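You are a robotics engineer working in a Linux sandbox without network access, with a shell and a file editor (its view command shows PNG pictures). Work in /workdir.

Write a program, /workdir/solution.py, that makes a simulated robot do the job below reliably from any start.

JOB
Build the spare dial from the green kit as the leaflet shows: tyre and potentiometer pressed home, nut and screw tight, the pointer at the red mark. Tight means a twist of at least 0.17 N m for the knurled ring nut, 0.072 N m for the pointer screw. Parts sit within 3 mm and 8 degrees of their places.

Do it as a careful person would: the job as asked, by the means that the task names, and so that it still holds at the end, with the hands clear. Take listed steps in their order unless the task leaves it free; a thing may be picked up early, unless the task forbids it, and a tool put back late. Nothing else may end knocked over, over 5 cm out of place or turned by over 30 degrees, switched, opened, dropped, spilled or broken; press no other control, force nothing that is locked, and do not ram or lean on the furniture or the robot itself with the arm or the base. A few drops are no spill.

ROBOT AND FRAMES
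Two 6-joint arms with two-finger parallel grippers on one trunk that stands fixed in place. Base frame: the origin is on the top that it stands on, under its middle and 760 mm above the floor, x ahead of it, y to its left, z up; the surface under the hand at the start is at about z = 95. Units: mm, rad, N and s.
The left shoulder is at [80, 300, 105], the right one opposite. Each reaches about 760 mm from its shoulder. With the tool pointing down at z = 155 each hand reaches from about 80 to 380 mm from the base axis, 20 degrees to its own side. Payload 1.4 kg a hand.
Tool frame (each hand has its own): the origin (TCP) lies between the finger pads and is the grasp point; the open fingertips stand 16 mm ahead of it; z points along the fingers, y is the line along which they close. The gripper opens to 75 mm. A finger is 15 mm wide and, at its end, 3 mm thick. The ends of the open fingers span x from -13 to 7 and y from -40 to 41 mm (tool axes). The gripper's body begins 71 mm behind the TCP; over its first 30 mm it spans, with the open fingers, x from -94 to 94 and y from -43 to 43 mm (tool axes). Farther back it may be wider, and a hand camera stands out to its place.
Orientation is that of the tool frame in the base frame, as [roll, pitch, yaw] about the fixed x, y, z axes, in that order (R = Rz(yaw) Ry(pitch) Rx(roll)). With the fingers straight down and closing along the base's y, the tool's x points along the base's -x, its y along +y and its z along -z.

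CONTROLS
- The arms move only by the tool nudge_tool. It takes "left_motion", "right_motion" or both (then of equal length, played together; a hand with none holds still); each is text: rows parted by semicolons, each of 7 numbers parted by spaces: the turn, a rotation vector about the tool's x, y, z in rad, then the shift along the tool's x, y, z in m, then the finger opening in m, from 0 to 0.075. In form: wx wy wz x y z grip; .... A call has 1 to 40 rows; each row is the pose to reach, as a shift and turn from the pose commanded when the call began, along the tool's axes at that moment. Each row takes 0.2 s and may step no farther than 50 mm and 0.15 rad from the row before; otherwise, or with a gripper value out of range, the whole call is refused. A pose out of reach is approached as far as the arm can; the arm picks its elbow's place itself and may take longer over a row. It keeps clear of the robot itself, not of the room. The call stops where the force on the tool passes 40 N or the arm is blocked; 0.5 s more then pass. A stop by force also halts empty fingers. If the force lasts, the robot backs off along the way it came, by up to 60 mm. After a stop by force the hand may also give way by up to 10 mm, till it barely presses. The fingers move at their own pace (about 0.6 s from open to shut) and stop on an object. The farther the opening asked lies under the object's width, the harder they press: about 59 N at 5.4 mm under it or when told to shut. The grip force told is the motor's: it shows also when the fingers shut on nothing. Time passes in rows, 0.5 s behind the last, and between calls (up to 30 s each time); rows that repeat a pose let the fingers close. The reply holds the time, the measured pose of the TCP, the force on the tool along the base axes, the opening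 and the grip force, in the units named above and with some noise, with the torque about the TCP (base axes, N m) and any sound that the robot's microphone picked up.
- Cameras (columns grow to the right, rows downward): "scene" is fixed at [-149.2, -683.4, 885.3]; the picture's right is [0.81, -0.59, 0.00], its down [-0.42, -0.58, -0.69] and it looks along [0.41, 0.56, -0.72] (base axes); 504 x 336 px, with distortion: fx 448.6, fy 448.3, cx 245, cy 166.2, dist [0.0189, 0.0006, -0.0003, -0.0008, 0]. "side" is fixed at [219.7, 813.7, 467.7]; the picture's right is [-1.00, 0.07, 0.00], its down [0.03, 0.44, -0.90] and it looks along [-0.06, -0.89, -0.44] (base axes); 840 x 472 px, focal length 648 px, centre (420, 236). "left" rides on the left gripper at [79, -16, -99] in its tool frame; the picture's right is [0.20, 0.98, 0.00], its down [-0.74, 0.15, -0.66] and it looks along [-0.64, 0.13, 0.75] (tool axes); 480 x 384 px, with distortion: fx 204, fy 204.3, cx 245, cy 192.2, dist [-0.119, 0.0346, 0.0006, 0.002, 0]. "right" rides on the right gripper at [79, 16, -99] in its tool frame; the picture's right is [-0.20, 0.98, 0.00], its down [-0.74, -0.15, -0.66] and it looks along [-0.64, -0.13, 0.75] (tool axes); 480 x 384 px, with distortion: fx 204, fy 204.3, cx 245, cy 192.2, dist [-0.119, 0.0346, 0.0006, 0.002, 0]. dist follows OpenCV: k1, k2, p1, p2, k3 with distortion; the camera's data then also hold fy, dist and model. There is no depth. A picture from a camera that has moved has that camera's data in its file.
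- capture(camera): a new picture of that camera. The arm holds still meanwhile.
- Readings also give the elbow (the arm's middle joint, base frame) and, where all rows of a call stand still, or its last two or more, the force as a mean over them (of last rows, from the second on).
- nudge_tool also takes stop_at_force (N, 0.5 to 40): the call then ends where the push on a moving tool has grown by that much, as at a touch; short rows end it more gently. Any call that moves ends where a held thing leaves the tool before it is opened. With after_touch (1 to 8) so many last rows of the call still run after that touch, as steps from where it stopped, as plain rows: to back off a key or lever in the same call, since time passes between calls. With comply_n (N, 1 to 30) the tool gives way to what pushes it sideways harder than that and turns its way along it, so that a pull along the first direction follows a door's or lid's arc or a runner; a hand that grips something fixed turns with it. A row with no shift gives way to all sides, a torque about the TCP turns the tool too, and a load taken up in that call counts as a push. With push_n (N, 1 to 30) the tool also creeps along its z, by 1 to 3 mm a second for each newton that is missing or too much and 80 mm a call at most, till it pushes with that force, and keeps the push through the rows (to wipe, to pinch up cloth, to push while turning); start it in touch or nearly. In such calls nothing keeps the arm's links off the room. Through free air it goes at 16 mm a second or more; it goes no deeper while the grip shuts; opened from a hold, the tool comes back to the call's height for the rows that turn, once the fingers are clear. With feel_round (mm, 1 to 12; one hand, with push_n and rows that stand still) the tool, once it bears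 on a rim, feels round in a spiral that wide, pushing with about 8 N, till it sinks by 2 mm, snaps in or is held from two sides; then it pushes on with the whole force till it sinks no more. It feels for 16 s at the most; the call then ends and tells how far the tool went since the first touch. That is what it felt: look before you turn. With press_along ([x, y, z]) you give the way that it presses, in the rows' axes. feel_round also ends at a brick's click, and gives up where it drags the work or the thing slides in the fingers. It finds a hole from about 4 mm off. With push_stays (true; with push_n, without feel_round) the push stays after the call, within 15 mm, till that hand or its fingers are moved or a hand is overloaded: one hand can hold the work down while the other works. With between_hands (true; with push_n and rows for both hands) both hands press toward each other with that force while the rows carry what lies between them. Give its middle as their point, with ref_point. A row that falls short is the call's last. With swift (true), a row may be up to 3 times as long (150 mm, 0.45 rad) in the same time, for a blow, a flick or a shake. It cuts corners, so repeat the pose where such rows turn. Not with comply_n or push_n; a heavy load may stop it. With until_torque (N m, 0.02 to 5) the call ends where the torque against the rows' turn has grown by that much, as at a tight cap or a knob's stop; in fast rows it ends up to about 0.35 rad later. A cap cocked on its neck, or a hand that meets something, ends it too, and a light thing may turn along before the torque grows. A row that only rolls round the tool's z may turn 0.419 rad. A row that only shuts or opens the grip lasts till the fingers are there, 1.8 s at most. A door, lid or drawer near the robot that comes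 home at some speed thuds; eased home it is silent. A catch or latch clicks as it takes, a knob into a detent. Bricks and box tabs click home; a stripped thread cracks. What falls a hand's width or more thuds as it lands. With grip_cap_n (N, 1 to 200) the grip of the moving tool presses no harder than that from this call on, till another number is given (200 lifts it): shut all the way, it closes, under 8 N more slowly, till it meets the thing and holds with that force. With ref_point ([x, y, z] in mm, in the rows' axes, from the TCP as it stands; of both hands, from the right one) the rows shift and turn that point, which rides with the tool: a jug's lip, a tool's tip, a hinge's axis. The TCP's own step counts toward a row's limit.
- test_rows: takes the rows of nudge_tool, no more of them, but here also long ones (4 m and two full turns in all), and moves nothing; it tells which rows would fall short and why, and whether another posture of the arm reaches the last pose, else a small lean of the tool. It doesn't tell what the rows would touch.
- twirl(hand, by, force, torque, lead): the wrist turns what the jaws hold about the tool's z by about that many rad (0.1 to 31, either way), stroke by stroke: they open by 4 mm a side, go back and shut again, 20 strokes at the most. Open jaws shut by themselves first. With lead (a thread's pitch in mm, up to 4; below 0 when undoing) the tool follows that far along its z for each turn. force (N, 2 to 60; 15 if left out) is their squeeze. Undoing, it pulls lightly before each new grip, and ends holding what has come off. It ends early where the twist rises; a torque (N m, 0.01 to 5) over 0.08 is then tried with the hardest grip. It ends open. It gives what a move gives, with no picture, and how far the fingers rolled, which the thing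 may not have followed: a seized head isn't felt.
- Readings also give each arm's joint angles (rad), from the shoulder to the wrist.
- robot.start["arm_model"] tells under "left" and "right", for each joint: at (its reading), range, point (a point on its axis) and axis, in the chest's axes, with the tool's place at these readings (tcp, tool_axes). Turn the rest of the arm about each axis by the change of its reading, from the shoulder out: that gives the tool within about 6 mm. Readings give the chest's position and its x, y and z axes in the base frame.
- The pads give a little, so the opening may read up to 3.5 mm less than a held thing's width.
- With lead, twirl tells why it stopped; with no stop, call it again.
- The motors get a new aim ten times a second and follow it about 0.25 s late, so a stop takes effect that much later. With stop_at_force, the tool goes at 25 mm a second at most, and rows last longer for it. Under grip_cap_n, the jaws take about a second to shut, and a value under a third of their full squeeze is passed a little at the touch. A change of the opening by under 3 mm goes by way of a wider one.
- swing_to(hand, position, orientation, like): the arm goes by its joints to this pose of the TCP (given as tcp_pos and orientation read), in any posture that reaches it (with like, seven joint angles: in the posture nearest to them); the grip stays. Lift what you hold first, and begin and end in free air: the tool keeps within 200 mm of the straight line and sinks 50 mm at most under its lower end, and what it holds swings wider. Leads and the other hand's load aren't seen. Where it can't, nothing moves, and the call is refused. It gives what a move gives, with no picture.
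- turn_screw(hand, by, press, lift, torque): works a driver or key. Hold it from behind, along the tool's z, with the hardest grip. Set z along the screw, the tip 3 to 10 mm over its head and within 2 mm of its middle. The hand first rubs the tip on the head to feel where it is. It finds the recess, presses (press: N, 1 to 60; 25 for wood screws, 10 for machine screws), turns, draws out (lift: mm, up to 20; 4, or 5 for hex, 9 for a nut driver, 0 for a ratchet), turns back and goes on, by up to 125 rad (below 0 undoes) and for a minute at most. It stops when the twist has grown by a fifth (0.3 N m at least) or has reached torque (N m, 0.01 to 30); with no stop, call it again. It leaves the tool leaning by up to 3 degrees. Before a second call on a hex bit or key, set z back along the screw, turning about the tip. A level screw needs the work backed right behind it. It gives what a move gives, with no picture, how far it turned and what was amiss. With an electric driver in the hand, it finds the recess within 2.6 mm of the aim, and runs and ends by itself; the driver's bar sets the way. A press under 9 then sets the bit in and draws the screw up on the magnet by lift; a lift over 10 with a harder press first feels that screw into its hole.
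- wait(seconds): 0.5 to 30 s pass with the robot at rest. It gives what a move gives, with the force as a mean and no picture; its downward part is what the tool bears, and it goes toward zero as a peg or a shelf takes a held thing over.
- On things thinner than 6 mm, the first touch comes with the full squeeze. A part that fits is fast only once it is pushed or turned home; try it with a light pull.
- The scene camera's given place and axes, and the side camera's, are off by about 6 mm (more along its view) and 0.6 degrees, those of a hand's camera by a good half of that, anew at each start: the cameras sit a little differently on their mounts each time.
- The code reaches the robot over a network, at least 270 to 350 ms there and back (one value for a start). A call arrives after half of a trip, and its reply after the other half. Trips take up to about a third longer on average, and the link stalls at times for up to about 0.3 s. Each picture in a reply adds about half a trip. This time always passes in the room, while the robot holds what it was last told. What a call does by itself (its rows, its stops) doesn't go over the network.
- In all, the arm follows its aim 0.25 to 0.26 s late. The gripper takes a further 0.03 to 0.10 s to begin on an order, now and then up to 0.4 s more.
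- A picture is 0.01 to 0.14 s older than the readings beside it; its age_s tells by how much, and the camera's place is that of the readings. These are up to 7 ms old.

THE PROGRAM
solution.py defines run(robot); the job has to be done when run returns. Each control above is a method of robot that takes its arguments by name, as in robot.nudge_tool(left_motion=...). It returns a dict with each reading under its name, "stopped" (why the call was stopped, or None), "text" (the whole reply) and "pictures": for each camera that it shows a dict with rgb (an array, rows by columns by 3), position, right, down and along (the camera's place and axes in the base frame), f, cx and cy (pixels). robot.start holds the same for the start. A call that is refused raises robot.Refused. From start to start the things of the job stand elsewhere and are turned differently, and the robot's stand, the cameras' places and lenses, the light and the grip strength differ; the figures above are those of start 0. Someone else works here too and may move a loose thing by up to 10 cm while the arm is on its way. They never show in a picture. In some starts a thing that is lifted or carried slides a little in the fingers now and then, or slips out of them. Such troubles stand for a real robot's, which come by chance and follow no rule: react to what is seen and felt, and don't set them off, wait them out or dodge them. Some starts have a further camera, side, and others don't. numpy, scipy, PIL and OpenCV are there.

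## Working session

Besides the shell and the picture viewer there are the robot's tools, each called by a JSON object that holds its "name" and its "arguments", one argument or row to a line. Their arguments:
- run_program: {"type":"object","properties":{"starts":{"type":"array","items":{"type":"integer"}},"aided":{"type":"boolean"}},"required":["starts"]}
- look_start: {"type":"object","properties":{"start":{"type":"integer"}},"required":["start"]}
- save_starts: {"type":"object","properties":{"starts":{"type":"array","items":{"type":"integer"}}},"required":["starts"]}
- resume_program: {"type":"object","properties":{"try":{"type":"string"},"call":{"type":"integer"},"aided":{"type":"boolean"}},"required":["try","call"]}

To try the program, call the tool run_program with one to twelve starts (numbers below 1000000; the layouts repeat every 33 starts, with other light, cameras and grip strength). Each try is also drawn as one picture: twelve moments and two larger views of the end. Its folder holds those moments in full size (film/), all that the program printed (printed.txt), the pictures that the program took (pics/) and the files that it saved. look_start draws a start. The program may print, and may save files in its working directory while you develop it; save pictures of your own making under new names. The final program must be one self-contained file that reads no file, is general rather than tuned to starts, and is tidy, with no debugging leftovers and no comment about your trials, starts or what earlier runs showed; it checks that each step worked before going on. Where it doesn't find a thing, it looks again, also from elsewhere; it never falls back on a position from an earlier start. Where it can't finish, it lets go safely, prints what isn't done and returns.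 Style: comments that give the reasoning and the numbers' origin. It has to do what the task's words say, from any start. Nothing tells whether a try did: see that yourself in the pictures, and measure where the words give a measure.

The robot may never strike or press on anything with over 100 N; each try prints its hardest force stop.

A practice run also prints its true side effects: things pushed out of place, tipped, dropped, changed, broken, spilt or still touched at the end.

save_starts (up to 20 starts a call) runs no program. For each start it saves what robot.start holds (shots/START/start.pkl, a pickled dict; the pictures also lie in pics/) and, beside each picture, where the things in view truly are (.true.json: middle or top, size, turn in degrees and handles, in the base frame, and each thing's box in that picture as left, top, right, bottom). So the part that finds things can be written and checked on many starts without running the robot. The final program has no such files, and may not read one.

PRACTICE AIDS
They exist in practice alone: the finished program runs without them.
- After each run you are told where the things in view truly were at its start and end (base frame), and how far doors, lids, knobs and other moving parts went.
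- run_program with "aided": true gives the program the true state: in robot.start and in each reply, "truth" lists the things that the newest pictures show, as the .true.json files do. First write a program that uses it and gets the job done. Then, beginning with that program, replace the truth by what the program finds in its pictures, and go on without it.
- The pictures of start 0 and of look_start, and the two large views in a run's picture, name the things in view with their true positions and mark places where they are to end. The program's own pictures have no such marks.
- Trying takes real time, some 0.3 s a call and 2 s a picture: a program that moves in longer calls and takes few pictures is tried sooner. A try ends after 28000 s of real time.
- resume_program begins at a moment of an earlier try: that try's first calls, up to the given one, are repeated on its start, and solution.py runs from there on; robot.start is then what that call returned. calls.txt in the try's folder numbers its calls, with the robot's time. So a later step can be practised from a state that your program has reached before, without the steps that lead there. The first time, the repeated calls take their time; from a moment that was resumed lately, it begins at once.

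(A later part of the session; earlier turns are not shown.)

```bash
cd /workdir && wc -l src/*.py && cat src/a_core.py src/b_board.py src/c_arm.py
```

```text
   222 src/a_core.py
   147 src/b_board.py
   346 src/c_arm.py
   221 src/d_shapes.py
   329 src/e_see.py
   191 src/f_cell.py
   186 src/g_find.py
   364 src/h_handle.py
   269 src/i_job.py
    38 src/z_run.py
  2313 total
"""Builds the spare dial from the green kit.

The leaflet's order: tyre and potentiometer pressed home on the foot, then scale, washer, ring nut
(tightened by hand), pointer, and its screw (tightened with the kit's driver).

The parts have half a millimetre of play, while the arms' readings are off by millimetres and by
degrees. So the kit's board serves as the ruler: every hand-camera picture is fitted to its edges
and print, and each arm learns from that where its tool truly is. The parts are found by fitting
their shapes to the same pictures, and each is seen again just before it is taken and just after it
is let go. Touch does the rest. A step that fails raises Trouble, and is begun anew by looking.

Lengths are in mm and angles in rad; poses are 4 x 4 matrices.
"""

import copy
from dataclasses import dataclass
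from itertools import product

import cv2
import numpy as np
from scipy.spatial.transform import Rotation

DEG = np.pi / 180
EX, EY, EZ = np.eye(3)


class Trouble(Exception):
    """A step that cannot be finished as things stand."""


# ---------------------------------------------------------------------------- geometry

def pose(p=(0, 0, 0), R=None):
    T = np.eye(4)
    T[:3, 3] = p
    if R is not None:
        T[:3, :3] = R
    return T


def inv(T):
    return pose(-T[:3, :3].T @ T[:3, 3], T[:3, :3].T)


def rot(v):
    return cv2.Rodrigues(np.asarray(v, float))[0]


def turn_of(R):
    return Rotation.from_matrix(R).as_rotvec()


def apply(T, P):
    return np.asarray(P, float) @ T[:3, :3].T + T[:3, 3]


def moved(T, x):
    """T shifted by x[:3] and turned about its own origin by x[3:], both in the outer frame."""
    return pose(T[:3, 3] + x[:3], rot(x[3:6]) @ T[:3, :3])


def shifted(T, d):
    return pose(T[:3, 3] + d, T[:3, :3])


def between(A, B):
    """The x for which moved(A, x) is B."""
    return np.r_[B[:3, 3] - A[:3, 3], turn_of(B[:3, :3] @ A[:3, :3].T)]


def upright(p, yaw=0.0):
    return pose(p, rot(EZ * yaw))


def pointing_down(p, yaw=0.0, pitch=0.0):
    """A tool pose. Its camera looks toward the heading yaw; pitch tips the fingers that way."""
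    return pose(p, rot(EZ * yaw) @ rot(-EY * pitch) @ np.diag([-1.0, 1, -1]))


def level(heading):
    return np.stack([np.cos(heading), np.sin(heading), 0 * heading], -1)


def yaw_of(T):
    return np.arctan2(T[1, 0] - T[0, 1], T[0, 0] + T[1, 1])


def heading_of(tool):
    return np.arctan2(-tool[0, 1], tool[1, 1])


def tilt_of(T):
    return np.arccos(np.clip(T[2, 2], -1, 1))


def wrap(a, period=2 * np.pi):
    return (a + period / 2) % period - period / 2


def norm(v):
    return np.linalg.norm(v, axis=-1)


def spread(shift, turn):
    """A pose's covariance from its deviations in mm and in degrees."""
    return np.diag(np.r_[np.ones(3) * shift, np.ones(3) * turn * DEG] ** 2)


# ---------------------------------------------------------------------------- pictures

class View:
    """A picture with its lens. T is the camera's pose, at first as the robot tells it."""

    def __init__(self, picture):
        self.rgb = np.ascontiguousarray(picture['rgb'])
        self.img = cv2.GaussianBlur(self.rgb.astype(np.float32), (0, 0), 0.5)
        self.size = np.array(self.rgb.shape[1::-1])
        axes = np.array([picture['right'], picture['down'], picture['along']], float).T
        self.T = pose(picture['position'], Rotation.from_matrix(axes).as_matrix())
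        self.f = np.array([picture['f'], picture.get('fy', picture['f'])], float)
        self.centre = np.array([picture['cx'], picture['cy']]) - 0.5
        self.dist = np.array(picture.get('dist', np.zeros(5)), float)
        self.hidden = np.zeros(self.rgb.shape[:2], np.uint8)   # pixels that show the gripper

    def project(self, P, T=None):
        T = self.T if T is None else T
        X = (np.asarray(P, float) - T[:3, 3]) @ T[:3, :3]
        depth = np.maximum(X[..., 2], 0.4 * norm(X[..., :2]) + 1e-6)   # behind: far off the picture
        x, y = X[..., 0] / depth, X[..., 1] / depth
        k1, k2, p1, p2, k3 = self.dist
        r2 = x * x + y * y
        k = 1 + r2 * (k1 + r2 * (k2 + r2 * k3))
        u = x * k + 2 * p1 * x * y + p2 * (r2 + 2 * x * x)
        v = y * k + p1 * (r2 + 2 * y * y) + 2 * p2 * x * y
        return np.stack([u, v], -1) * self.f + self.centre

    def on_plane(self, uv, z):
        """Where the rays of these pixels meet the level plane at height z."""
        n = (np.asarray(uv, float) - self.centre) / self.f
        m = cv2.undistortPointsIter(n.reshape(-1, 1, 2), np.eye(3), self.dist, None, None,
                                    (cv2.TERM_CRITERIA_COUNT, 30, 0)).reshape(n.shape)
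        ray = np.concatenate([m, np.ones(m.shape[:-1] + (1,))], -1) @ self.T[:3, :3].T
        return self.T[:3, 3] + ray * (z - self.T[2, 3]) / np.minimum(ray[..., 2:], -1e-6)

    def shows(self, uv, margin=3):
        inside = ((uv >= margin) & (uv <= self.size - 1 - margin)).all(-1)
        at = np.clip(np.round(uv), 0, self.size - 1).astype(int)
        return inside & (self.hidden[at[..., 1], at[..., 0]] == 0)

    def colours(self, uv, img=None):
        img = self.img if img is None else img
        flat = np.asarray(uv, np.float32).reshape(len(uv), -1, 2)
        out = cv2.remap(img, flat[..., 0], flat[..., 1], cv2.INTER_LINEAR,
                        borderMode=cv2.BORDER_REPLICATE)
        return out.reshape(np.shape(uv)[:-1] + img.shape[2:])


def greenness(c):
    """0.15 to 0.3 on the board in any light, about 0 on everything that touches it."""
    return (c[..., 1] - c[..., 0]) / (c[..., 1] + c[..., 0] + 10)


def across(view, P, D, T=None):
    """The pixels of edge points P with tangents D, and their normals (to the right as seen)."""
    uv = view.project(P, T)
    t = view.project(P + 0.2 * D, T) - uv
    t /= norm(t)[:, None] + 1e-9
    return uv, np.stack([-t[:, 1], t[:, 0]], 1)


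def find_edges(view, uv, n, reach, test=None):
    """Each pixel's offset along n to the best step of colour within reach, and that step's strength.

    test(before, behind) may rule steps out by the colours on their two sides."""
    s = np.arange(-reach - 2, reach + 2.01, 0.25)
    side = np.array([-1.0, 0, 1])[:, None] * np.stack([-n[:, 1], n[:, 0]], 1)[:, None, None]
    profile = view.colours(uv[:, None, None] + s[:, None, None] * n[:, None, None] + side).mean(2)
    step = norm(profile[:, 11:-5] - profile[:, 5:-11])             # over 1.5 px, the lens's blur
    before, behind, s = profile[:, :-16], profile[:, 16:], s[8:-8]
    strength = step / (norm(before + behind) / 2 + 25)
    good = strength > 0.035                                        # the grain gives up to 0.03
    good[:, [0, -1]] = False
    good[:, 1:-1] &= (step[:, 1:-1] >= step[:, :-2]) & (step[:, 1:-1] > step[:, 2:])
    if test is not None:
        good &= test(before, behind)
    score = good * np.minimum(strength, 0.2) * np.exp(-0.5 * (s / (0.7 * reach)) ** 2)
    i, k = np.arange(len(uv)), np.clip(score.argmax(1), 1, len(s) - 2)
    a, b, c = step[i, k - 1], step[i, k], step[i, k + 1]
    offset = s[k] + 0.25 * np.clip(0.5 * (a - c) / np.minimum(a - 2 * b + c, -1e-6), -1, 1)
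    return offset, strength[i, k] * good[i, k]


def fit_pose(prior, cov, measure, reaches, start=None):
    """The pose that agrees best with a prior and with marks found in pictures.

    measure(T, reach) gives a function of the pose that tells each mark's error in px, and the
    marks' deviations. Returns the pose, the information from the marks alone and their errors."""
    T = prior if start is None else start
    stiffness = np.linalg.inv(cov)
    probes = np.diag([0.05, 0.05, 0.05, 5e-4, 5e-4, 5e-4])
    for reach in reaches:
        errors, sigma = measure(T, reach)
        for _ in range(4):
            e = errors(T)
            J = np.stack([(errors(moved(T, d)) - e) / d.sum() for d in probes], 1)
            weight = 1 / (1 + (e / max(0.4, reach / 5)) ** 2) / (sigma * max(1, reach / 3)) ** 2
            info = J.T @ (J * weight[:, None])
            T = moved(T, np.linalg.solve(info + stiffness,
                                         stiffness @ between(T, prior) - J.T @ (weight * e)))
    return T, info, errors(T)


def line(a, b, step=2.5, trim=1.0):
    """Points and tangents along a straight edge, without its very ends."""
    a, b = np.array(a, float), np.array(b, float)
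    length = norm(b - a)
    along = np.linspace(trim, length - trim, max(2, int((length - 2 * trim) / step) + 1))
    return a + along[:, None] * (b - a) / length, np.tile((b - a) / length, (len(along), 1))


def joined(pieces):
    return [np.concatenate(column) for column in zip(*pieces)]


# ---------------------------------------------------------------------------- the kit's board
# Everything is planned in the kit's frame: origin on the bench under the hub, x toward the
# leaflet, y to the left. The measures come from fitting edges in many hand-camera pictures.

BOARD = (-85.0, 125.0, -250.0, 250.0)    # x from, x to, y from, y to
BOARD_TOP = 12.0
NEST = (48.5, 53.5, 25.5, 8.0, 17.0)     # its four corners: outer x, outer y, length, width, top
# The printed words: text, middle x, middle y, type size (mm to the em).
WORDS = [('DIAL', 114.0, 15.5, 17.4), ('KIT', 114.0, -22.0, 17.4), ('SCALE', 22.0, 119.0, 9.6),
         ('SCREWDRIVER', 39.5, 209.5, 7.0), ('POINTER', 27.0, -125.5, 9.8),
         ('POTENTIOMETER', -69.5, 201.0, 7.7), ('TYRE', -69.5, 119.0, 9.6),
         ('WASHER', -70.0, -100.0, 9.6), ('RING NUT', -70.0, -158.0, 9.6),
         ('SCREW', -69.5, -212.0, 9.6)]
# The print is a bold grotesque; these are its letters' widths in thousandths of an em.
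LETTER_WIDTH = dict(E=667, G=778, I=278, L=611, M=833, O=778, P=667, S=667, T=611, V=667, W=944,
                    Y=667, **{' ': 278})


def word_points(text, x, y, size):
    """Points that cover the ink of a printed word, drawn with OpenCV's stroke font."""
    scale, strips = 0.03, []                       # px to a thousandth of an em
    for letter in text:
        width = LETTER_WIDTH.get(letter, 722)
        left = 5 if letter in 'ATVWY' else 45 if letter in 'CGOS' else 70
        right = 70 if letter in 'HIMNU' else 45 if letter in 'CDEGOPS' else 10
        strip = np.zeros((round(716 * scale), round(width * scale)), np.uint8)
        if letter != ' ':
            ink = cv2.putText(np.zeros((160, 160), np.uint8), letter, (25, 130), 0, 4, 255, 19)
            u, v, w, h = cv2.boundingRect(ink)
            a, b = round(left * scale), round((width - right) * scale)
            strip[:, a:b] = cv2.resize(ink[v:v + h, u:u + w], (b - a, len(strip)),
                                       interpolation=cv2.INTER_AREA)
        strips.append(strip)
    ink = np.hstack(strips)
    at = (np.argwhere(ink > 127) + 0.5 - np.array(ink.shape) / 2) * size / 1000 / scale
    return np.c_[x - at[:, 0], y - at[:, 1], np.full(len(at), BOARD_TOP)]


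WORD_POINTS = [word_points(*word) for word in WORDS]


def find_word(view, points, T, reach):
    """How far the word is, in px, from where the camera pose T shows it; None if it isn't seen."""
    uv = view.project(points, T)
    if not view.shows(uv, reach + 4).all() or np.linalg.eigvalsh(np.cov(uv.T))[0] < 0.8:
        return None
    low = np.floor(uv.min(0)).astype(int) - 3
    size = np.ceil(uv.max(0)).astype(int) + 4 - low
    fine = np.zeros(size[::-1] * 4, np.float32)
    at = ((uv - low + 0.5) * 4).astype(int)
    np.add.at(fine, (at[:, 1], at[:, 0]), 1)
    ink = cv2.resize(cv2.GaussianBlur(fine, (0, 0), 3.4), tuple(size), interpolation=cv2.INTER_AREA)
    outline = cv2.fillConvexPoly(np.zeros(size[::-1], np.uint8),
                                 cv2.convexHull(np.round(uv - low).astype(np.int32)), 1)
    outline = cv2.dilate(outline, np.ones((5, 5), np.uint8))
    (u0, v0), (u1, v1) = low - reach, low + size + reach
    if min(u0, v0) < 0 or u1 > view.size[0] or v1 > view.size[1]:
        return None
    window = np.log(view.img[v0:v1, u0:u1, 0] + 20)    # red parts white from green best
    match = np.nan_to_num(cv2.matchTemplate(window, ink, cv2.TM_CCOEFF_NORMED, mask=outline),
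                          posinf=0, neginf=0)
    v, u = np.unravel_index(match.argmax(), match.shape)
    if match[v, u] < 0.65 or min(u, v) == 0 or max(u, v) == 2 * reach:
        return None
    m = match[v - 1:v + 2, u - 1:u + 2].astype(float)
    mixed = (m[0, 0] + m[2, 2] - m[0, 2] - m[2, 0]) / 4
    curve = np.array([[m[1, 0] - 2 * m[1, 1] + m[1, 2], mixed],
                      [mixed, m[0, 1] - 2 * m[1, 1] + m[2, 1]]]) - 1e-4 * np.eye(2)
    peak = -np.linalg.solve(curve, np.array([m[1, 2] - m[1, 0], m[2, 1] - m[0, 1]]) / 2)
    return np.array([u, v]) - reach + np.clip(peak, -1, 1)


def board_edges(eye):
    """Where the green ends, seen from eye: the board's rim and the nest. Green lies on the left."""
    x0, x1, y0, y1 = BOARD
    corners = [(x, y, BOARD_TOP) for x, y in ((x0, y0), (x1, y0), (x1, y1), (x0, y1))]
    pieces = [line(a, b, 6, 3) for a, b in zip(corners, corners[1:] + corners[:1])]
    X, Y, length, width, top = NEST
    for sx, sy in ((1, 1), (1, -1), (-1, 1), (-1, -1)):
        path = np.array([(X - length, Y - width), (X - length, Y), (X, Y), (X, Y - length),
                         (X - width, Y - length)])[::sx * sy] * (sx, sy)
        for a, b in zip(path, path[1:]):
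            faces_eye = (a[1] - b[1]) * (eye[0] - a[0]) + (b[0] - a[0]) * (eye[1] - a[1]) > 0
            z = BOARD_TOP if faces_eye else top
            pieces.append(line((*a, z), (*b, z), 2.2, 2.5))
    return joined(pieces)


def board_marks(view, T, reach):
    """The board's edges and words as found in the picture: point, pixel, normal and deviation."""
    P, D = board_edges(T[:3, 3])
    uv, n = across(view, P, D, T)
    seen = view.shows(uv)
    marks = [(np.zeros((0, 3)), np.zeros((0, 2)), np.zeros((0, 2)), np.zeros(0))]
    if seen.any():
        P, uv, n = P[seen], uv[seen], n[seen]
        offset, strength = find_edges(view, uv, n, reach,
                                      lambda a, b: greenness(a) - greenness(b) > 0.06)
        # Edges are found to 0.15 px, but neighbours err alike, so each counts for less.
        marks.append([a[strength > 0] for a in
                      (P, uv + offset[:, None] * n, n, np.full(len(P), 0.7))])
    for points in WORD_POINTS:
        offset = find_word(view, points, T, int(reach) + 1)
        if offset is not None:
            middle = np.tile(points.mean(0), (2, 1))
            marks.append((middle, view.project(middle, T) + offset, np.eye(2), np.full(2, 0.2)))
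    return joined(marks)


def fit_board(view, T, cov, reaches, start=None):
    """The camera's pose in the kit's frame, its information, and how many marks agree with it."""
    def measure(T, reach):
< truncated lines 349-416 >
...l(np.round(view.project(points, T)).astype(np.int32))
    cv2.fillConvexPoly(view.hidden, hull, 1)
    cv2.polylines(view.hidden, [hull], True, 1, 2 * margin + 1)


class Chain:
    """An arm's kinematics in the base frame, as the robot tells them."""

    def __init__(self, start, side):
        model = start['arm_model'][side]
        chest = pose(start['chest position'], np.array(start['chest axes']).T)
        self.zero = np.array(model['at'])[JOINTS]
        self.limits = np.array(model['range'])[JOINTS]
        self.points = apply(chest, np.array(model['point'])[JOINTS])
        axes = np.array(model['axis'])[JOINTS] @ chest[:3, :3].T
        self.axes = axes / norm(axes)[:, None]
        axes = Rotation.from_matrix(np.array(model['tool_axes']).T).as_matrix()
        self.tool = chest @ pose(model['tcp'], axes)

    def forward(self, q):
        """The tool's pose, and a point on each joint's axis and that axis."""
        R, p, points, axes = np.eye(3), np.zeros(3), np.empty((6, 3)), np.empty((6, 3))
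        for i, angle in enumerate(q - self.zero):
            points[i], axes[i] = R @ self.points[i] + p, R @ self.axes[i]
            R = R @ rot(self.axes[i] * angle)
            p = points[i] - R @ self.points[i]
        return pose(p, R) @ self.tool, points, axes

    def inverse(self, T, q):
        """The joint angles for the tool pose T that lie next to q, or None."""
        q = np.array(q, float)
        scale = np.array([1, 1, 1, 200, 200, 200.0])     # weighs a rad like the wrist's length
        for _ in range(25):
            at, points, axes = self.forward(q)
            error = between(at, T) * scale
            if norm(error) < 0.02:
                return q
            J = np.hstack([np.cross(axes, at[:3, 3] - points), axes]).T * scale[:, None]
            step = np.linalg.solve(J.T @ J + 4 * np.eye(6), J.T @ error)
            q += step * min(1, 0.5 / np.abs(step).max())
        return None

    def guess(self, T):
        """Joint angles with the elbow up, and the waist and roll about right for the pose T."""
        x, y, _ = apply(T, WRIST) - self.points[0]
        bearing = np.arctan2(y, x)
        roll = wrap(bearing - heading_of(T)) * np.sign(self.axes[5] @ self.tool[:3, 2])
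        return np.array([bearing * np.sign(self.axes[0, 2]), 0.5, 1.6, 1.2, np.pi / 2, roll])

    def leeway(self, q):
        return np.minimum(q - self.limits[:, 0], self.limits[:, 1] - q).min()


class Hand:
    """One arm. It learns from every picture of the board where its tool truly is.

    A Kalman filter holds what parts the readings from the truth: the kit's place as this arm
    meets it, each joint's offset, the sag of the three joints that carry weight, the camera's
    seat, and a remainder (play in the joints) that fades as the arm moves on."""

    BASE, OFFSET, SAG, SEAT, REST = (slice(0, 6), slice(6, 12), slice(12, 15), slice(15, 21),
                                     slice(21, 27))
    REST_SPREAD = spread(1.0, 0.2)

    def __init__(self, robot, side, kit):
        self.robot, self.side = robot, side
        self.chain = Chain(robot.start, side)
        self.base = inv(kit)
        self.state = np.zeros(27)
        self.cov = np.diag(np.r_[[25, 25, 10], np.array([0.4, 0.4, 3]) * DEG,
                                 np.array([1.5, 2, 2, 3, 2.5, 2]) * DEG,
                                 np.array([0.5, 0.5, 1]) * DEG,
                                 np.full(3, 3.5), np.full(3, 0.35 * DEG), np.ones(6)] ** 2)
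        self.cov[self.REST, self.REST] = self.REST_SPREAD
        self.shoulder = apply(self.base, self.chain.points[0])
        self.held, self.hold = None, None       # the part in the fingers, and its pose in the tool's frame
        self.q, self.seatings, self.sightings, self.heard = None, 0, 0, ''
        self.note(robot.start)
        self.aim = self.read
        self.opening = self.width
        self.lens = inv(self.read) @ View(robot.start['pictures'][side]).T

    # -- where the hand is

    def note(self, reply):
        """Takes in a reply's readings."""
        get = lambda name: reply[f'{self.side}_{name}']
        self.reply, self.width, self.squeeze = reply, get('width'), get('grip_force')
        self.heard += reply.get('heard') or ''
        self.read = pose(get('tcp_pos'), Rotation.from_euler('xyz', get('orientation')).as_matrix())
        coarse = np.array(get('joint angles'))[JOINTS]
        q = self.chain.inverse(self.read, coarse)
        q = coarse if q is None else q
        if self.q is not None:
            kept = np.exp(-np.abs(q - self.q).sum() / 0.8)
            self.state[self.REST] *= kept
            self.cov[self.REST] *= kept
            self.cov[:, self.REST] *= kept
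            self.cov[self.REST, self.REST] += (1 - kept ** 2) * self.REST_SPREAD
        self.q = q

    def true_pose(self, q, state=None):
        """The tool's pose in the kit's frame when the joints read q."""
        x = self.state if state is None else state
        T, points, axes = self.chain.forward(q)
        # The weight's lever about the shoulder, elbow and wrist, less its usual size.
        lever = np.cross(T[:3, 3] - 90 * T[:3, 2] - 40 * T[:3, 0] - points[1:4], -EZ)
        load = ((lever * axes[1:4]).sum(1) - (300, 250, 0)) / 150
        q = q + x[self.OFFSET] + np.r_[0, x[self.SAG] * load, 0, 0]
        T = moved(np.eye(4), x[self.BASE]) @ self.base @ self.chain.forward(q)[0]
        return moved(T, x[self.REST])

    def camera_seat(self, state=None):
        return moved(self.lens, (self.state if state is None else state)[self.SEAT])

    @property
    def tool(self):
        return self.true_pose(self.q)

    @property
    def load(self):
        """The pose of the part that the hand holds."""
        return self.tool @ self.hold

    def bearing(self, p):
        """The heading from the shoulder to p; with it the wrist's roll is in mid range."""
        return np.arctan2(p[1] - self.shoulder[1], p[0] - self.shoulder[0])

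    def reading_for(self, T, q=None):
        """The joint readings near q at which the tool truly has the pose T; None if out of reach."""
        q = self.chain.guess(inv(self.base) @ T) if q is None else q
        for _ in range(5):
            error = inv(self.true_pose(q)) @ T
            if norm(error[:3, 3]) < 0.05 and norm(turn_of(error[:3, :3])) < 3e-4:
                break
            q = self.chain.inverse(self.chain.forward(q)[0] @ error, q)
            if q is None:
                return None
        return q if self.chain.leeway(q) > 0 else None

    def eased(self, T):
        """T, leaning outward about the load or the fingertips if the wrist's pitch would end."""
        tip = apply(T, self.hold[:3, 3] if self.held else TIP * EZ)
        axis = np.cross(level(self.bearing(tip)), EZ)
        for lean in (0, 1, 2, 3.5, 5, 7, 10):
            R = rot(axis * lean * DEG)
            other = pose(tip - R @ tip, R) @ T
            q = self.reading_for(other)
            if q is not None and self.chain.leeway(q) > 0.015:
                return other
        return T

    def expect(self, model):
        """A pose that model(state) gives, its slopes by the state, and its covariance."""
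        T = model(self.state)
        slopes = np.stack([between(T, model(self.state + d)) for d in np.eye(27) * 1e-4], 1) * 1e4
        return T, slopes, slopes @ self.cov @ slopes.T

    def learn(self, model, found, info):
        """Updates the state with a pose that was fitted under the prior from expect(model)."""
        T, slopes, cov = self.expect(model)
        gain = self.cov @ slopes.T @ np.linalg.inv(cov)
        for _ in range(3):
            self.state = self.state + gain @ between(model(self.state), found)
        left = np.linalg.inv(np.linalg.inv(cov) + info)
        self.cov = self.cov - gain @ (cov - left) @ gain.T
        self.cov = (self.cov + self.cov.T) / 2

    def camera(self, state):
        return self.true_pose(self.q, state) @ self.camera_seat(state)

    def find_fingers(self, view):
        """Learns the camera's seat from the outlines of the fingers, which must be empty."""
        T, _, cov = self.expect(self.camera_seat)
        P, D = finger_edges(self.width, self.lens[:3, 3])

        def measure(T, reach):
            uv, n = across(view, P, D, T)
            offset, strength = find_edges(view, uv, n, reach, lambda a, b: (
                (greenness(b) - greenness(a) > 0.06) | (b.sum(-1) > 1.4 * a.sum(-1))))
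            k, uv = strength > 0, uv + offset[:, None] * n
            return lambda T: ((view.project(P[k], T) - uv[k]) * n[k]).sum(1), np.full(k.sum(), 0.5)

        unsure = np.trace(cov[:3, :3]) > 2 ** 2
        found, info, errors = fit_pose(T, cov, measure, (16, 10, 6, 3, 2) if unsure else (3, 2))
        if (np.abs(errors) < 0.5).sum() > 0.6 * len(P):
            self.learn(self.camera_seat, found, info)
            self.seatings += 1

    def hide_gripper(self, view):
        seat, margin = self.camera_seat(), 2 if self.seatings else 12
        for sign in (-1, 1):
            corners = finger(sign, self.width)
            hide(view, corners[[0, 1, 2, 4, 5, 6]], seat, margin)
            hide(view, corners[[2, 3, 4, 6, 7, 8, 9]], seat, margin)
        hide(view, [(x, y, z) for x in (-94, -5) for y in (-62, 62) for z in (-62, -130)], seat, margin)

    def locate(self, view):
        """Finds the camera's pose from the board in its picture; tells whether that worked."""
        T, _, cov = self.expect(self.camera)
        found, count = None, 0
        if np.trace(cov[:3, :3]) < 8 ** 2:
            found, info, count = fit_board(view, T, cov, (6, 3, 2))
        if count < 60:
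            # Far from sure: begin also where the green as a whole puts the board.
            view.T = T
            kit = find_board([view], 150)
            for start in [T] + ([] if kit is None else [inv(kit) @ T]):
                wide = fit_board(view, T, cov, (22, 15, 10, 6, 3, 2), start)
                if wide[2] > count + 10:
                    found, info, count = wide
        error = np.zeros(6) if found is None else between(T, found)
        view.located = count >= 40 and error @ np.linalg.solve(cov, error) < 100
        if view.located:
            self.learn(self.camera, found, info)
            self.sightings += 1
        view.T, view.tool = self.camera(self.state), self.tool
        return view.located

    def doubt(self):
        """The board lies loose on the bench, and may have been pushed."""
        self.cov[self.BASE, self.BASE] += spread((12, 12, 1), (0.1, 0.1, 2))

    def look(self):
        view = View(self.robot.capture(camera=self.side)['pictures'][self.side])
        if self.seatings < 4 and self.held is None and self.width > 30:
            self.find_fingers(view)
        self.hide_gripper(view)
        if self.held:
            view.T = self.camera_seat()
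            self.hold = see_hold(view, self.held, self.hold)
            hide(view, apply(self.hold, self.held.hull))
        self.locate(view)
        return view

    # -- moving

    def send(self, aims, openings=None, **options):
        """Plays poses given in the readings' terms, a row each. Tells whether the call was stopped."""
        openings = [self.opening] * len(aims) if openings is None else openings
        rows = []
        for T, opening in zip(aims, openings):
            step = inv(self.aim) @ T
            numbers = np.r_[turn_of(step[:3, :3]), step[:3, 3] / 1000, np.clip(opening, 0, OPEN) / 1000]
            rows.append(' '.join(f'{v:.6f}' for v in numbers))
        try:
            reply = self.robot.nudge_tool(**{f'{self.side}_motion': '; '.join(rows)}, **options)
        except self.robot.Refused as refusal:
            raise Trouble(f'a move was refused: {refusal}') from refusal
        self.note(reply)
        self.aim, self.opening = aims[-1], openings[-1]
        if reply['stopped'] or 'out of reach' in reply['text']:
            self.aim = self.read        # the robot has changed its command to about this
        self.check_load()
        return bool(reply['stopped'])

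    def check_load(self):
        """Fingers that have shut far under the width of their load have lost it."""
        if self.held and self.width < 0.6 * self.held.width:
            part, self.held = self.held, None
            part.last = upright((*self.load[:2, 3], BOARD_TOP))
            raise Trouble(f'the {part.name} has slipped out of the fingers')

    def trim(self):
        """Takes most of the lag after a free move as lasting; the rest is the friction's chance."""
        self.aim = moved(self.aim, 0.6 * between(self.aim, self.read))

    def go(self, T, speed=30.0, **options):
        """Straight to the true pose T, by speed mm a row. Tells whether the call was stopped."""
        q = self.reading_for(T, self.q)
        if q is None:
            raise Trouble(f'the {self.side} hand cannot reach a place')
        way = between(self.aim, self.chain.forward(q)[0])
        count = min(40, int(max(norm(way[:3]) / speed, norm(way[3:]) / 0.13)) + 1)
        stopped = self.send([moved(self.aim, way * k / count) for k in range(1, count + 1)], **options)
        if 'stop_at_force' not in options:      # a lag from touching something is not to last
            self.trim()
        return stopped

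    def settle(self, T, within=0.8, tries=4, point=(0, 0, 14)):
        """Goes to T until the given point of the tool is within so many mm of its place."""
        T = self.eased(T)
        for _ in range(tries):
            error = apply(self.tool, point) - apply(T, point)
            if norm(error * (1, 1, 0.7)) < within and norm(between(self.tool, T)[3:]) < max(within, 1) * DEG:
                break
            self.go(T, speed=12)

    def grip(self, opening, **options):
        self.send([self.aim], [opening], **options)

    def back_off(self, way):
        """Straight along the vector way, for as much of it as the arm's range allows."""
        for share in (1, 0.85, 0.7, 0.4):
            T = self.eased(shifted(self.tool, share * way))
            if self.reading_for(T, self.q) is not None:
                self.settle(T, 3)
                break
        if (self.tool[:3, 3] - T[:3, 3]) @ way < -8 * norm(way):
            raise Trouble(f'the {self.side} hand does not come free')

    def circle(self):
        """From a touch, slides the load round in a widening spiral so that it can drop into a hole.

        The arm gives 1 mm for 0.7 N. Pressed on by just 2 N the load follows about 2.5 mm behind
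        the aim, so this covers 2 mm round, in turns as far apart as the parts have play."""
        down = self.read[:3, :3] @ -self.tool[2, :3]
        a, b = np.linalg.svd(down[None])[2][1:]
        turns = np.arange(36) * 2 * np.pi / 9
        radii = np.linspace(1.5, 4.5, len(turns))
        ways = [r * (np.cos(t) * a + np.sin(t) * b) for r, t in zip(radii, turns)] + [0, 0]
        self.send([shifted(self.aim, way + 3 * down) for way in ways])
```

```bash
cd /workdir && cat src/i_job.py
```

```text
# ---------------------------------------------------------------------------- the job

NUT_SEAT = 54       # the nut's underside once it is down on the washer
SWING = 1.7         # rad either way of a stroke; the wrist's roll ends at 2.06


def snapped(hand):
    """A catch snaps as it takes, and pops if the arm, giving way after a push, pulls it open again."""
    return hand.heard.rfind('snap') > hand.heard.rfind('pop')


class Job(Handler):
    """The leaflet's steps."""

    def mount(self, part):
        """Takes the part, puts it in its place on the dial and sees that it sits there."""
        hand, goal = self.bring(part)
        turn = yaw_of(inv(self.dial.T) @ goal)
        at = lambda z: self.dial.T @ upright((0, 0, z), turn)
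        self.align(hand, at, part.entry + 3)
        hand.heard = ''
        # The washer tilts between the pads and binds on the bush, but slides on once it is let go.
        self.feed(hand, at, part.home, {'washer': 9.5, 'screw': 4}.get(part.name, 3))
        for firmness in (1, 1, 1.6, 1.6) if part.press else ():
            if not snapped(hand):
                hand.go(at(part.home - 55) @ inv(hand.hold), speed=5, stop_at_force=firmness * part.press)
        if part.press and not snapped(hand):
            raise Trouble(f'the {part.name} does not snap home')
        self.let_go(hand)
        if part.press and not snapped(hand):
            part.T = at(part.home + 1)
            raise Trouble(f'the {part.name} has come out of its catch again')
        self.check_seat(hand, part, at(part.home))
        self.parts.remove(part)
        self.dial.solids += [solid.raised(part.home) for solid in part.solids]

    def heights_seen(self, view, part, goal):
        """The best matches, as refit gives them, of the part at the pose goal and well above it."""
        def best(rises):
            return max((refit([view], part, shifted(goal, rise * EZ), self.backdrop(part), 0.7)
                        for rise in rises), key=lambda match: match[0])
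        return best((-1.5, 0, 1.5)), best(np.arange(6, part.entry - part.home + 6, 2.5))

    def check_seat(self, hand, part, goal):
        """Sees that the part sits at the pose goal; in doubt from two more sides.

        In its place a part matches by 0.65 to 0.9, and 6 mm off by 0.35 to 0.6."""
        above, views, matches = hand.tool, [], []
        for turn in (0, 50, -50):
            other = pointing_down(above[:3, 3], hand.bearing(above[:3, 3]) + turn * DEG)
            view = self.look_from(hand, other) if turn else self.look(hand)
            if view is not None and view.located:
                views.append(view)
                matches.append(self.heights_seen(view, part, goal))
                (home, _), (high, _) = matches[-1]
                if home > max(0.52, high - 0.03):
                    return
        home, high = np.mean([[quality for quality, _ in pair] for pair in matches] or [(1, 0)], 0)
        if high > max(0.52, home + 0.1):
            part.T = max((pair[1] for pair in matches), key=lambda match: match[0])[1]
            raise Trouble(f'the {part.name} sits too high')
        if home < 0.4:
            raise Trouble(f'the {part.name} is not in its place')

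    def sweep(self, hand, middle, end, step, opening, **options):
        """Sets the fingers to opening and turns the tool about the dial's axis to middle + end."""
        begin = wrap(heading_of(hand.tool) - middle)
        turns = np.linspace(begin, end, int(abs(end - begin) / step) + 2)[1:]
        qs = [hand.reading_for(self.on_nut(middle + turn)) for turn in turns]
        if any(q is None for q in qs):
            raise Trouble(f'the {hand.side} hand cannot turn the nut')
        aims = [hand.aim] * 3 + [hand.chain.forward(q)[0] for q in qs + qs[-1:]]
        return hand.send(aims, [opening] * len(aims), swift=step > 0.1, **options)

    def on_nut(self, heading):
        """With the tips 3 mm over the washer, the pads meet the nut all the way down its thread."""
        return pointing_down((*self.dial.T[:2, 3], NUT_SEAT + 3 + TIP), heading)

    def reach_nut(self, hand, heading):
        hand.settle(shifted(self.on_nut(heading), 22 * EZ), 1.2)
        if hand.go(self.on_nut(heading), speed=5, stop_at_force=8):
            raise Trouble('the fingers have met something on the way to the nut')
        hand.settle(self.on_nut(heading), 1.2)

    def run_nut_down(self, hand, nut):
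        """Stroke by stroke with a light grip, then tight with the full one. 0.32 N m is nearly twice
        what is asked, since the joints' friction is in the reading."""
        middle = hand.bearing(np.zeros(2))
        self.reach_nut(hand, middle)
        for _ in range(26):             # the thread takes about 13 strokes
            self.sweep(hand, middle, SWING, 0.35, 34)
            hand.trim()                 # the arm sinks as it turns, and must not brush the scale
            self.see_dial(self.look(hand))
            seated = self.sweep(hand, middle, -SWING, 0.25, nut.width - 1.2, until_torque=0.12)
            if seated:
                self.sweep(hand, middle, 1.0, 0.35, 34)
                hand.settle(self.on_nut(middle + 1.0))
                hand.grip(0)
                if self.sweep(hand, middle, 0, 0.04, 0, until_torque=0.32):
                    break
        else:
            raise Trouble('the nut does not get tight')
        hand.grip(nut.opening)
        hand.back_off(35 * EZ)

    def scale_turn(self, view):
        """How far the scale's red mark is turned from its place, to 1 degree; 0 if it is not seen."""
        scale = self.named['scale']
        over = Part('over', [s for s in self.dial.solids if s.z1 > NUT_SEAT], T=self.dial.T)
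        T, votes = turned_by_red([view], scale, self.home_of(scale), [over])
        turn = wrap(yaw_of(T) - yaw_of(self.dial.T))
        return turn if view.located and votes > 0.3 and abs(turn) < 15 * DEG else 0.0

    def turn_scale(self, hand, by):
        """The tight nut clamps the scale, so it is slackened by a quarter turn first."""
        scale, middle = self.named['scale'], hand.bearing(np.zeros(2))
        self.reach_nut(hand, middle - 0.8)
        hand.grip(0)
        self.sweep(hand, middle, 0.8, 0.1, 0)
        hand.grip(scale.opening)
        hand.settle(pointing_down(apply(self.home_of(scale), (0, 0, scale.tips + TIP)), middle + 0.8))
        hand.grip(scale.width - 1.2)
        hand.go(moved(hand.tool, np.r_[0, 0, 0, by * EZ]), until_torque=0.15)
        hand.grip(scale.opening)
        hand.back_off(35 * EZ)

    def tighten_nut(self, nut):
        """The scale has 8 degrees of play on its key; it must not be clamped at the end of that."""
        def ease(hand):
            return min(self.rate(hand, self.on_nut(hand.bearing(np.zeros(2)) + turn), 30 * EZ,
                                 nut.opening, [self.dial]) for turn in (-SWING, 0, SWING))
        hand = max(self.nearer_first(np.zeros(2)), key=ease)
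        self.make_way(hand)
        self.travel(hand, shifted(self.on_nut(hand.bearing(np.zeros(2))), 30 * EZ), nut.opening)
        self.see_dial(self.look(hand))
        for rounds_left in (2, 1, 0):
            self.run_nut_down(hand, nut)
            view = self.look(hand)
            turn = self.scale_turn(view)
            if abs(turn) < 4 * DEG or not rounds_left:
                break
            self.turn_scale(hand, -0.7 * turn)      # the slackening nut drags it along too
        self.dial.solids.pop()
        seated = self.heights_seen(view, nut, self.dial.T @ upright((0, 0, NUT_SEAT)))
        self.dial.solids.append(nut.solids[0].raised(NUT_SEAT))
        if seated[0][0] < seated[1][0] - 0.1:
            raise Trouble('the nut has jammed above the washer')

    def on_screw(self, hand, height, turn):
        """The tool pose that has the bit's tip on the screw's axis; turn counts from mid range."""
        T = pointing_down(0, hand.bearing(np.zeros(2)) + turn)
        return shifted(T, apply(self.dial.T, (0, 0, height)) - apply(T, hand.hold[:3, 3]))

    def turn_bit(self, hand, height, end, step=0.35, **options):
        """Takes the bit to this height and turns it to end. Tells whether the call was stopped."""
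        begin = self.bit_turn(hand)
        turns = np.linspace(begin, end, int(abs(end - begin) / step) + 2)
        qs = [hand.reading_for(hand.eased(self.on_screw(hand, height, turn))) for turn in turns]
        if any(q is None for q in qs):
            raise Trouble(f'the {hand.side} hand cannot turn the screw')
        aims = [hand.chain.forward(q)[0] for q in qs]
        way = between(hand.aim, aims[0])
        aims = [moved(hand.aim, way * k) for k in (1 / 3, 2 / 3, 1)] + aims
        if options:     # the arm's friction turns round on the way down, and would pass for a twist
            hand.send(aims[:3])
            aims = aims[3:]
        return hand.send(aims, swift=step > 0.14, **options)

    def bit_turn(self, hand):
        return wrap(heading_of(hand.tool) - hand.bearing(np.zeros(2)))

    def tighten_screw(self, driver):
        """Half a turn a stroke, each aimed anew from a picture, until the twist holds twice over.

        An aim 16 mm under the recess presses with 9 N. Once the head is down, the twist grows by
        0.004 N m a degree; 0.15 N m is twice what is asked and half of what the thread bears."""
        hand = self.bring(driver)[0]
        self.make_way(hand)
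        self.travel(hand, self.on_screw(hand, driver.entry + 10, SWING))
        recess = driver.entry - 2
        for stroke in range(24):        # the thread takes about 13 strokes
            for within in (1.0, 0.6)[stroke > 0:]:
                self.see_dial(self.look(hand))
                hand.settle(self.on_screw(hand, recess + 6, SWING), within, point=hand.hold[:3, 3])
            if not holds_straight(hand):
                raise Trouble('the screwdriver has slid in the fingers')
            tight = (self.turn_bit(hand, recess - 16, -SWING, 0.12, until_torque=0.13)
                     and self.turn_bit(hand, recess - 16, max(self.bit_turn(hand) - 0.6, -SWING - 0.2),
                                       0.03, until_torque=0.15)
                     and hand.load[2, 3] < driver.home + 2.5)
            if tight:       # straight out and well clear: a twisted bit sticks in the recess
                return hand.back_off(22 * EZ)
            recess = max(hand.load[2, 3], driver.home - 1)
            self.turn_bit(hand, recess + 9, SWING)
            hand.trim()
        raise Trouble('the screw does not get tight')

    def put_back(self, driver):
        """Stands the driver in its holder: as it stood, unless it has had to be picked off the bench."""
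        for _ in range(4):
            if driver.T is not None and driver.kept_at(driver.T):
                return
            hand = self.holder(driver)
            if hand is None:
                self.find(driver)
                if not driver.kept_at(driver.T):
                    self.stand_up(self.take(driver))
                continue
            goal = upright(driver.stand, yaw_of(driver.first))
            if holds_straight(hand) and self.rate_put(hand, driver, hand.hold, goal) > 0:
                self.put_down(hand, goal)
            else:
                self.stand_up(hand)
        raise Trouble('the screwdriver does not stay in its holder')

    def recover(self, part):
        """Draws the hands up out of whatever they are at; a loose part is to be looked for anew."""
        self.view = None
        if part in self.parts and part.T is not None and not part.kept_at(part.T) and norm(part.T[:2, 3]) > 5:
            part.lose()
        for hand in self.hands:
            if hand.tool[2, 3] < 125:
                hand.back_off(-20 * hand.tool[:3, 2])

    def persist(self, step, part, tries=8):
        """Tries a step until it works."""
        for tries_left in reversed(range(tries)):
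            try:
                return step(part)
            except Trouble as trouble:
                print(f'{trouble}; {tries_left} tries left')
                if not tries_left:
                    raise
            try:
                self.recover(part)
            except Trouble as trouble:
                print(trouble)

    def unload(self, hand):
        """Puts down what the hand still holds: in a good place, or else on whatever is under it."""
        try:
            if hand.held:
                self.stand_up(hand)
        except Trouble as trouble:
            print(trouble)
        if hand.held:
            height = apply(hand.load, hand.held.hull)[:, 2].min()
            hand.go(shifted(hand.tool, -(height + 8) * EZ), speed=5, stop_at_force=5)
            self.let_go(hand)

    def rest(self):
        """Leaves both hands empty and out of the way."""
        for action, hand in product((self.unload, self.park), sorted(self.hands, key=lambda h: not h.held)):
            try:
                self.persist(action, hand, tries=2)
            except Trouble:
                print(f'the {hand.side} hand stays where it is')

    def steps(self):
        tyre, potentiometer, scale, washer, nut, pointer, screw, driver = self.named.values()
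        return [('press the tyre home', self.mount, tyre),
                ('press the potentiometer home', self.mount, potentiometer),
                ('put the scale on', self.mount, scale), ('put the washer on', self.mount, washer),
                ('put the nut on', self.mount, nut), ('tighten the nut', self.tighten_nut, nut),
                ('put the pointer on', self.mount, pointer), ('put the screw in', self.mount, screw),
                ('tighten the screw', self.tighten_screw, driver),
                ('put the screwdriver back', self.put_back, driver)]
```

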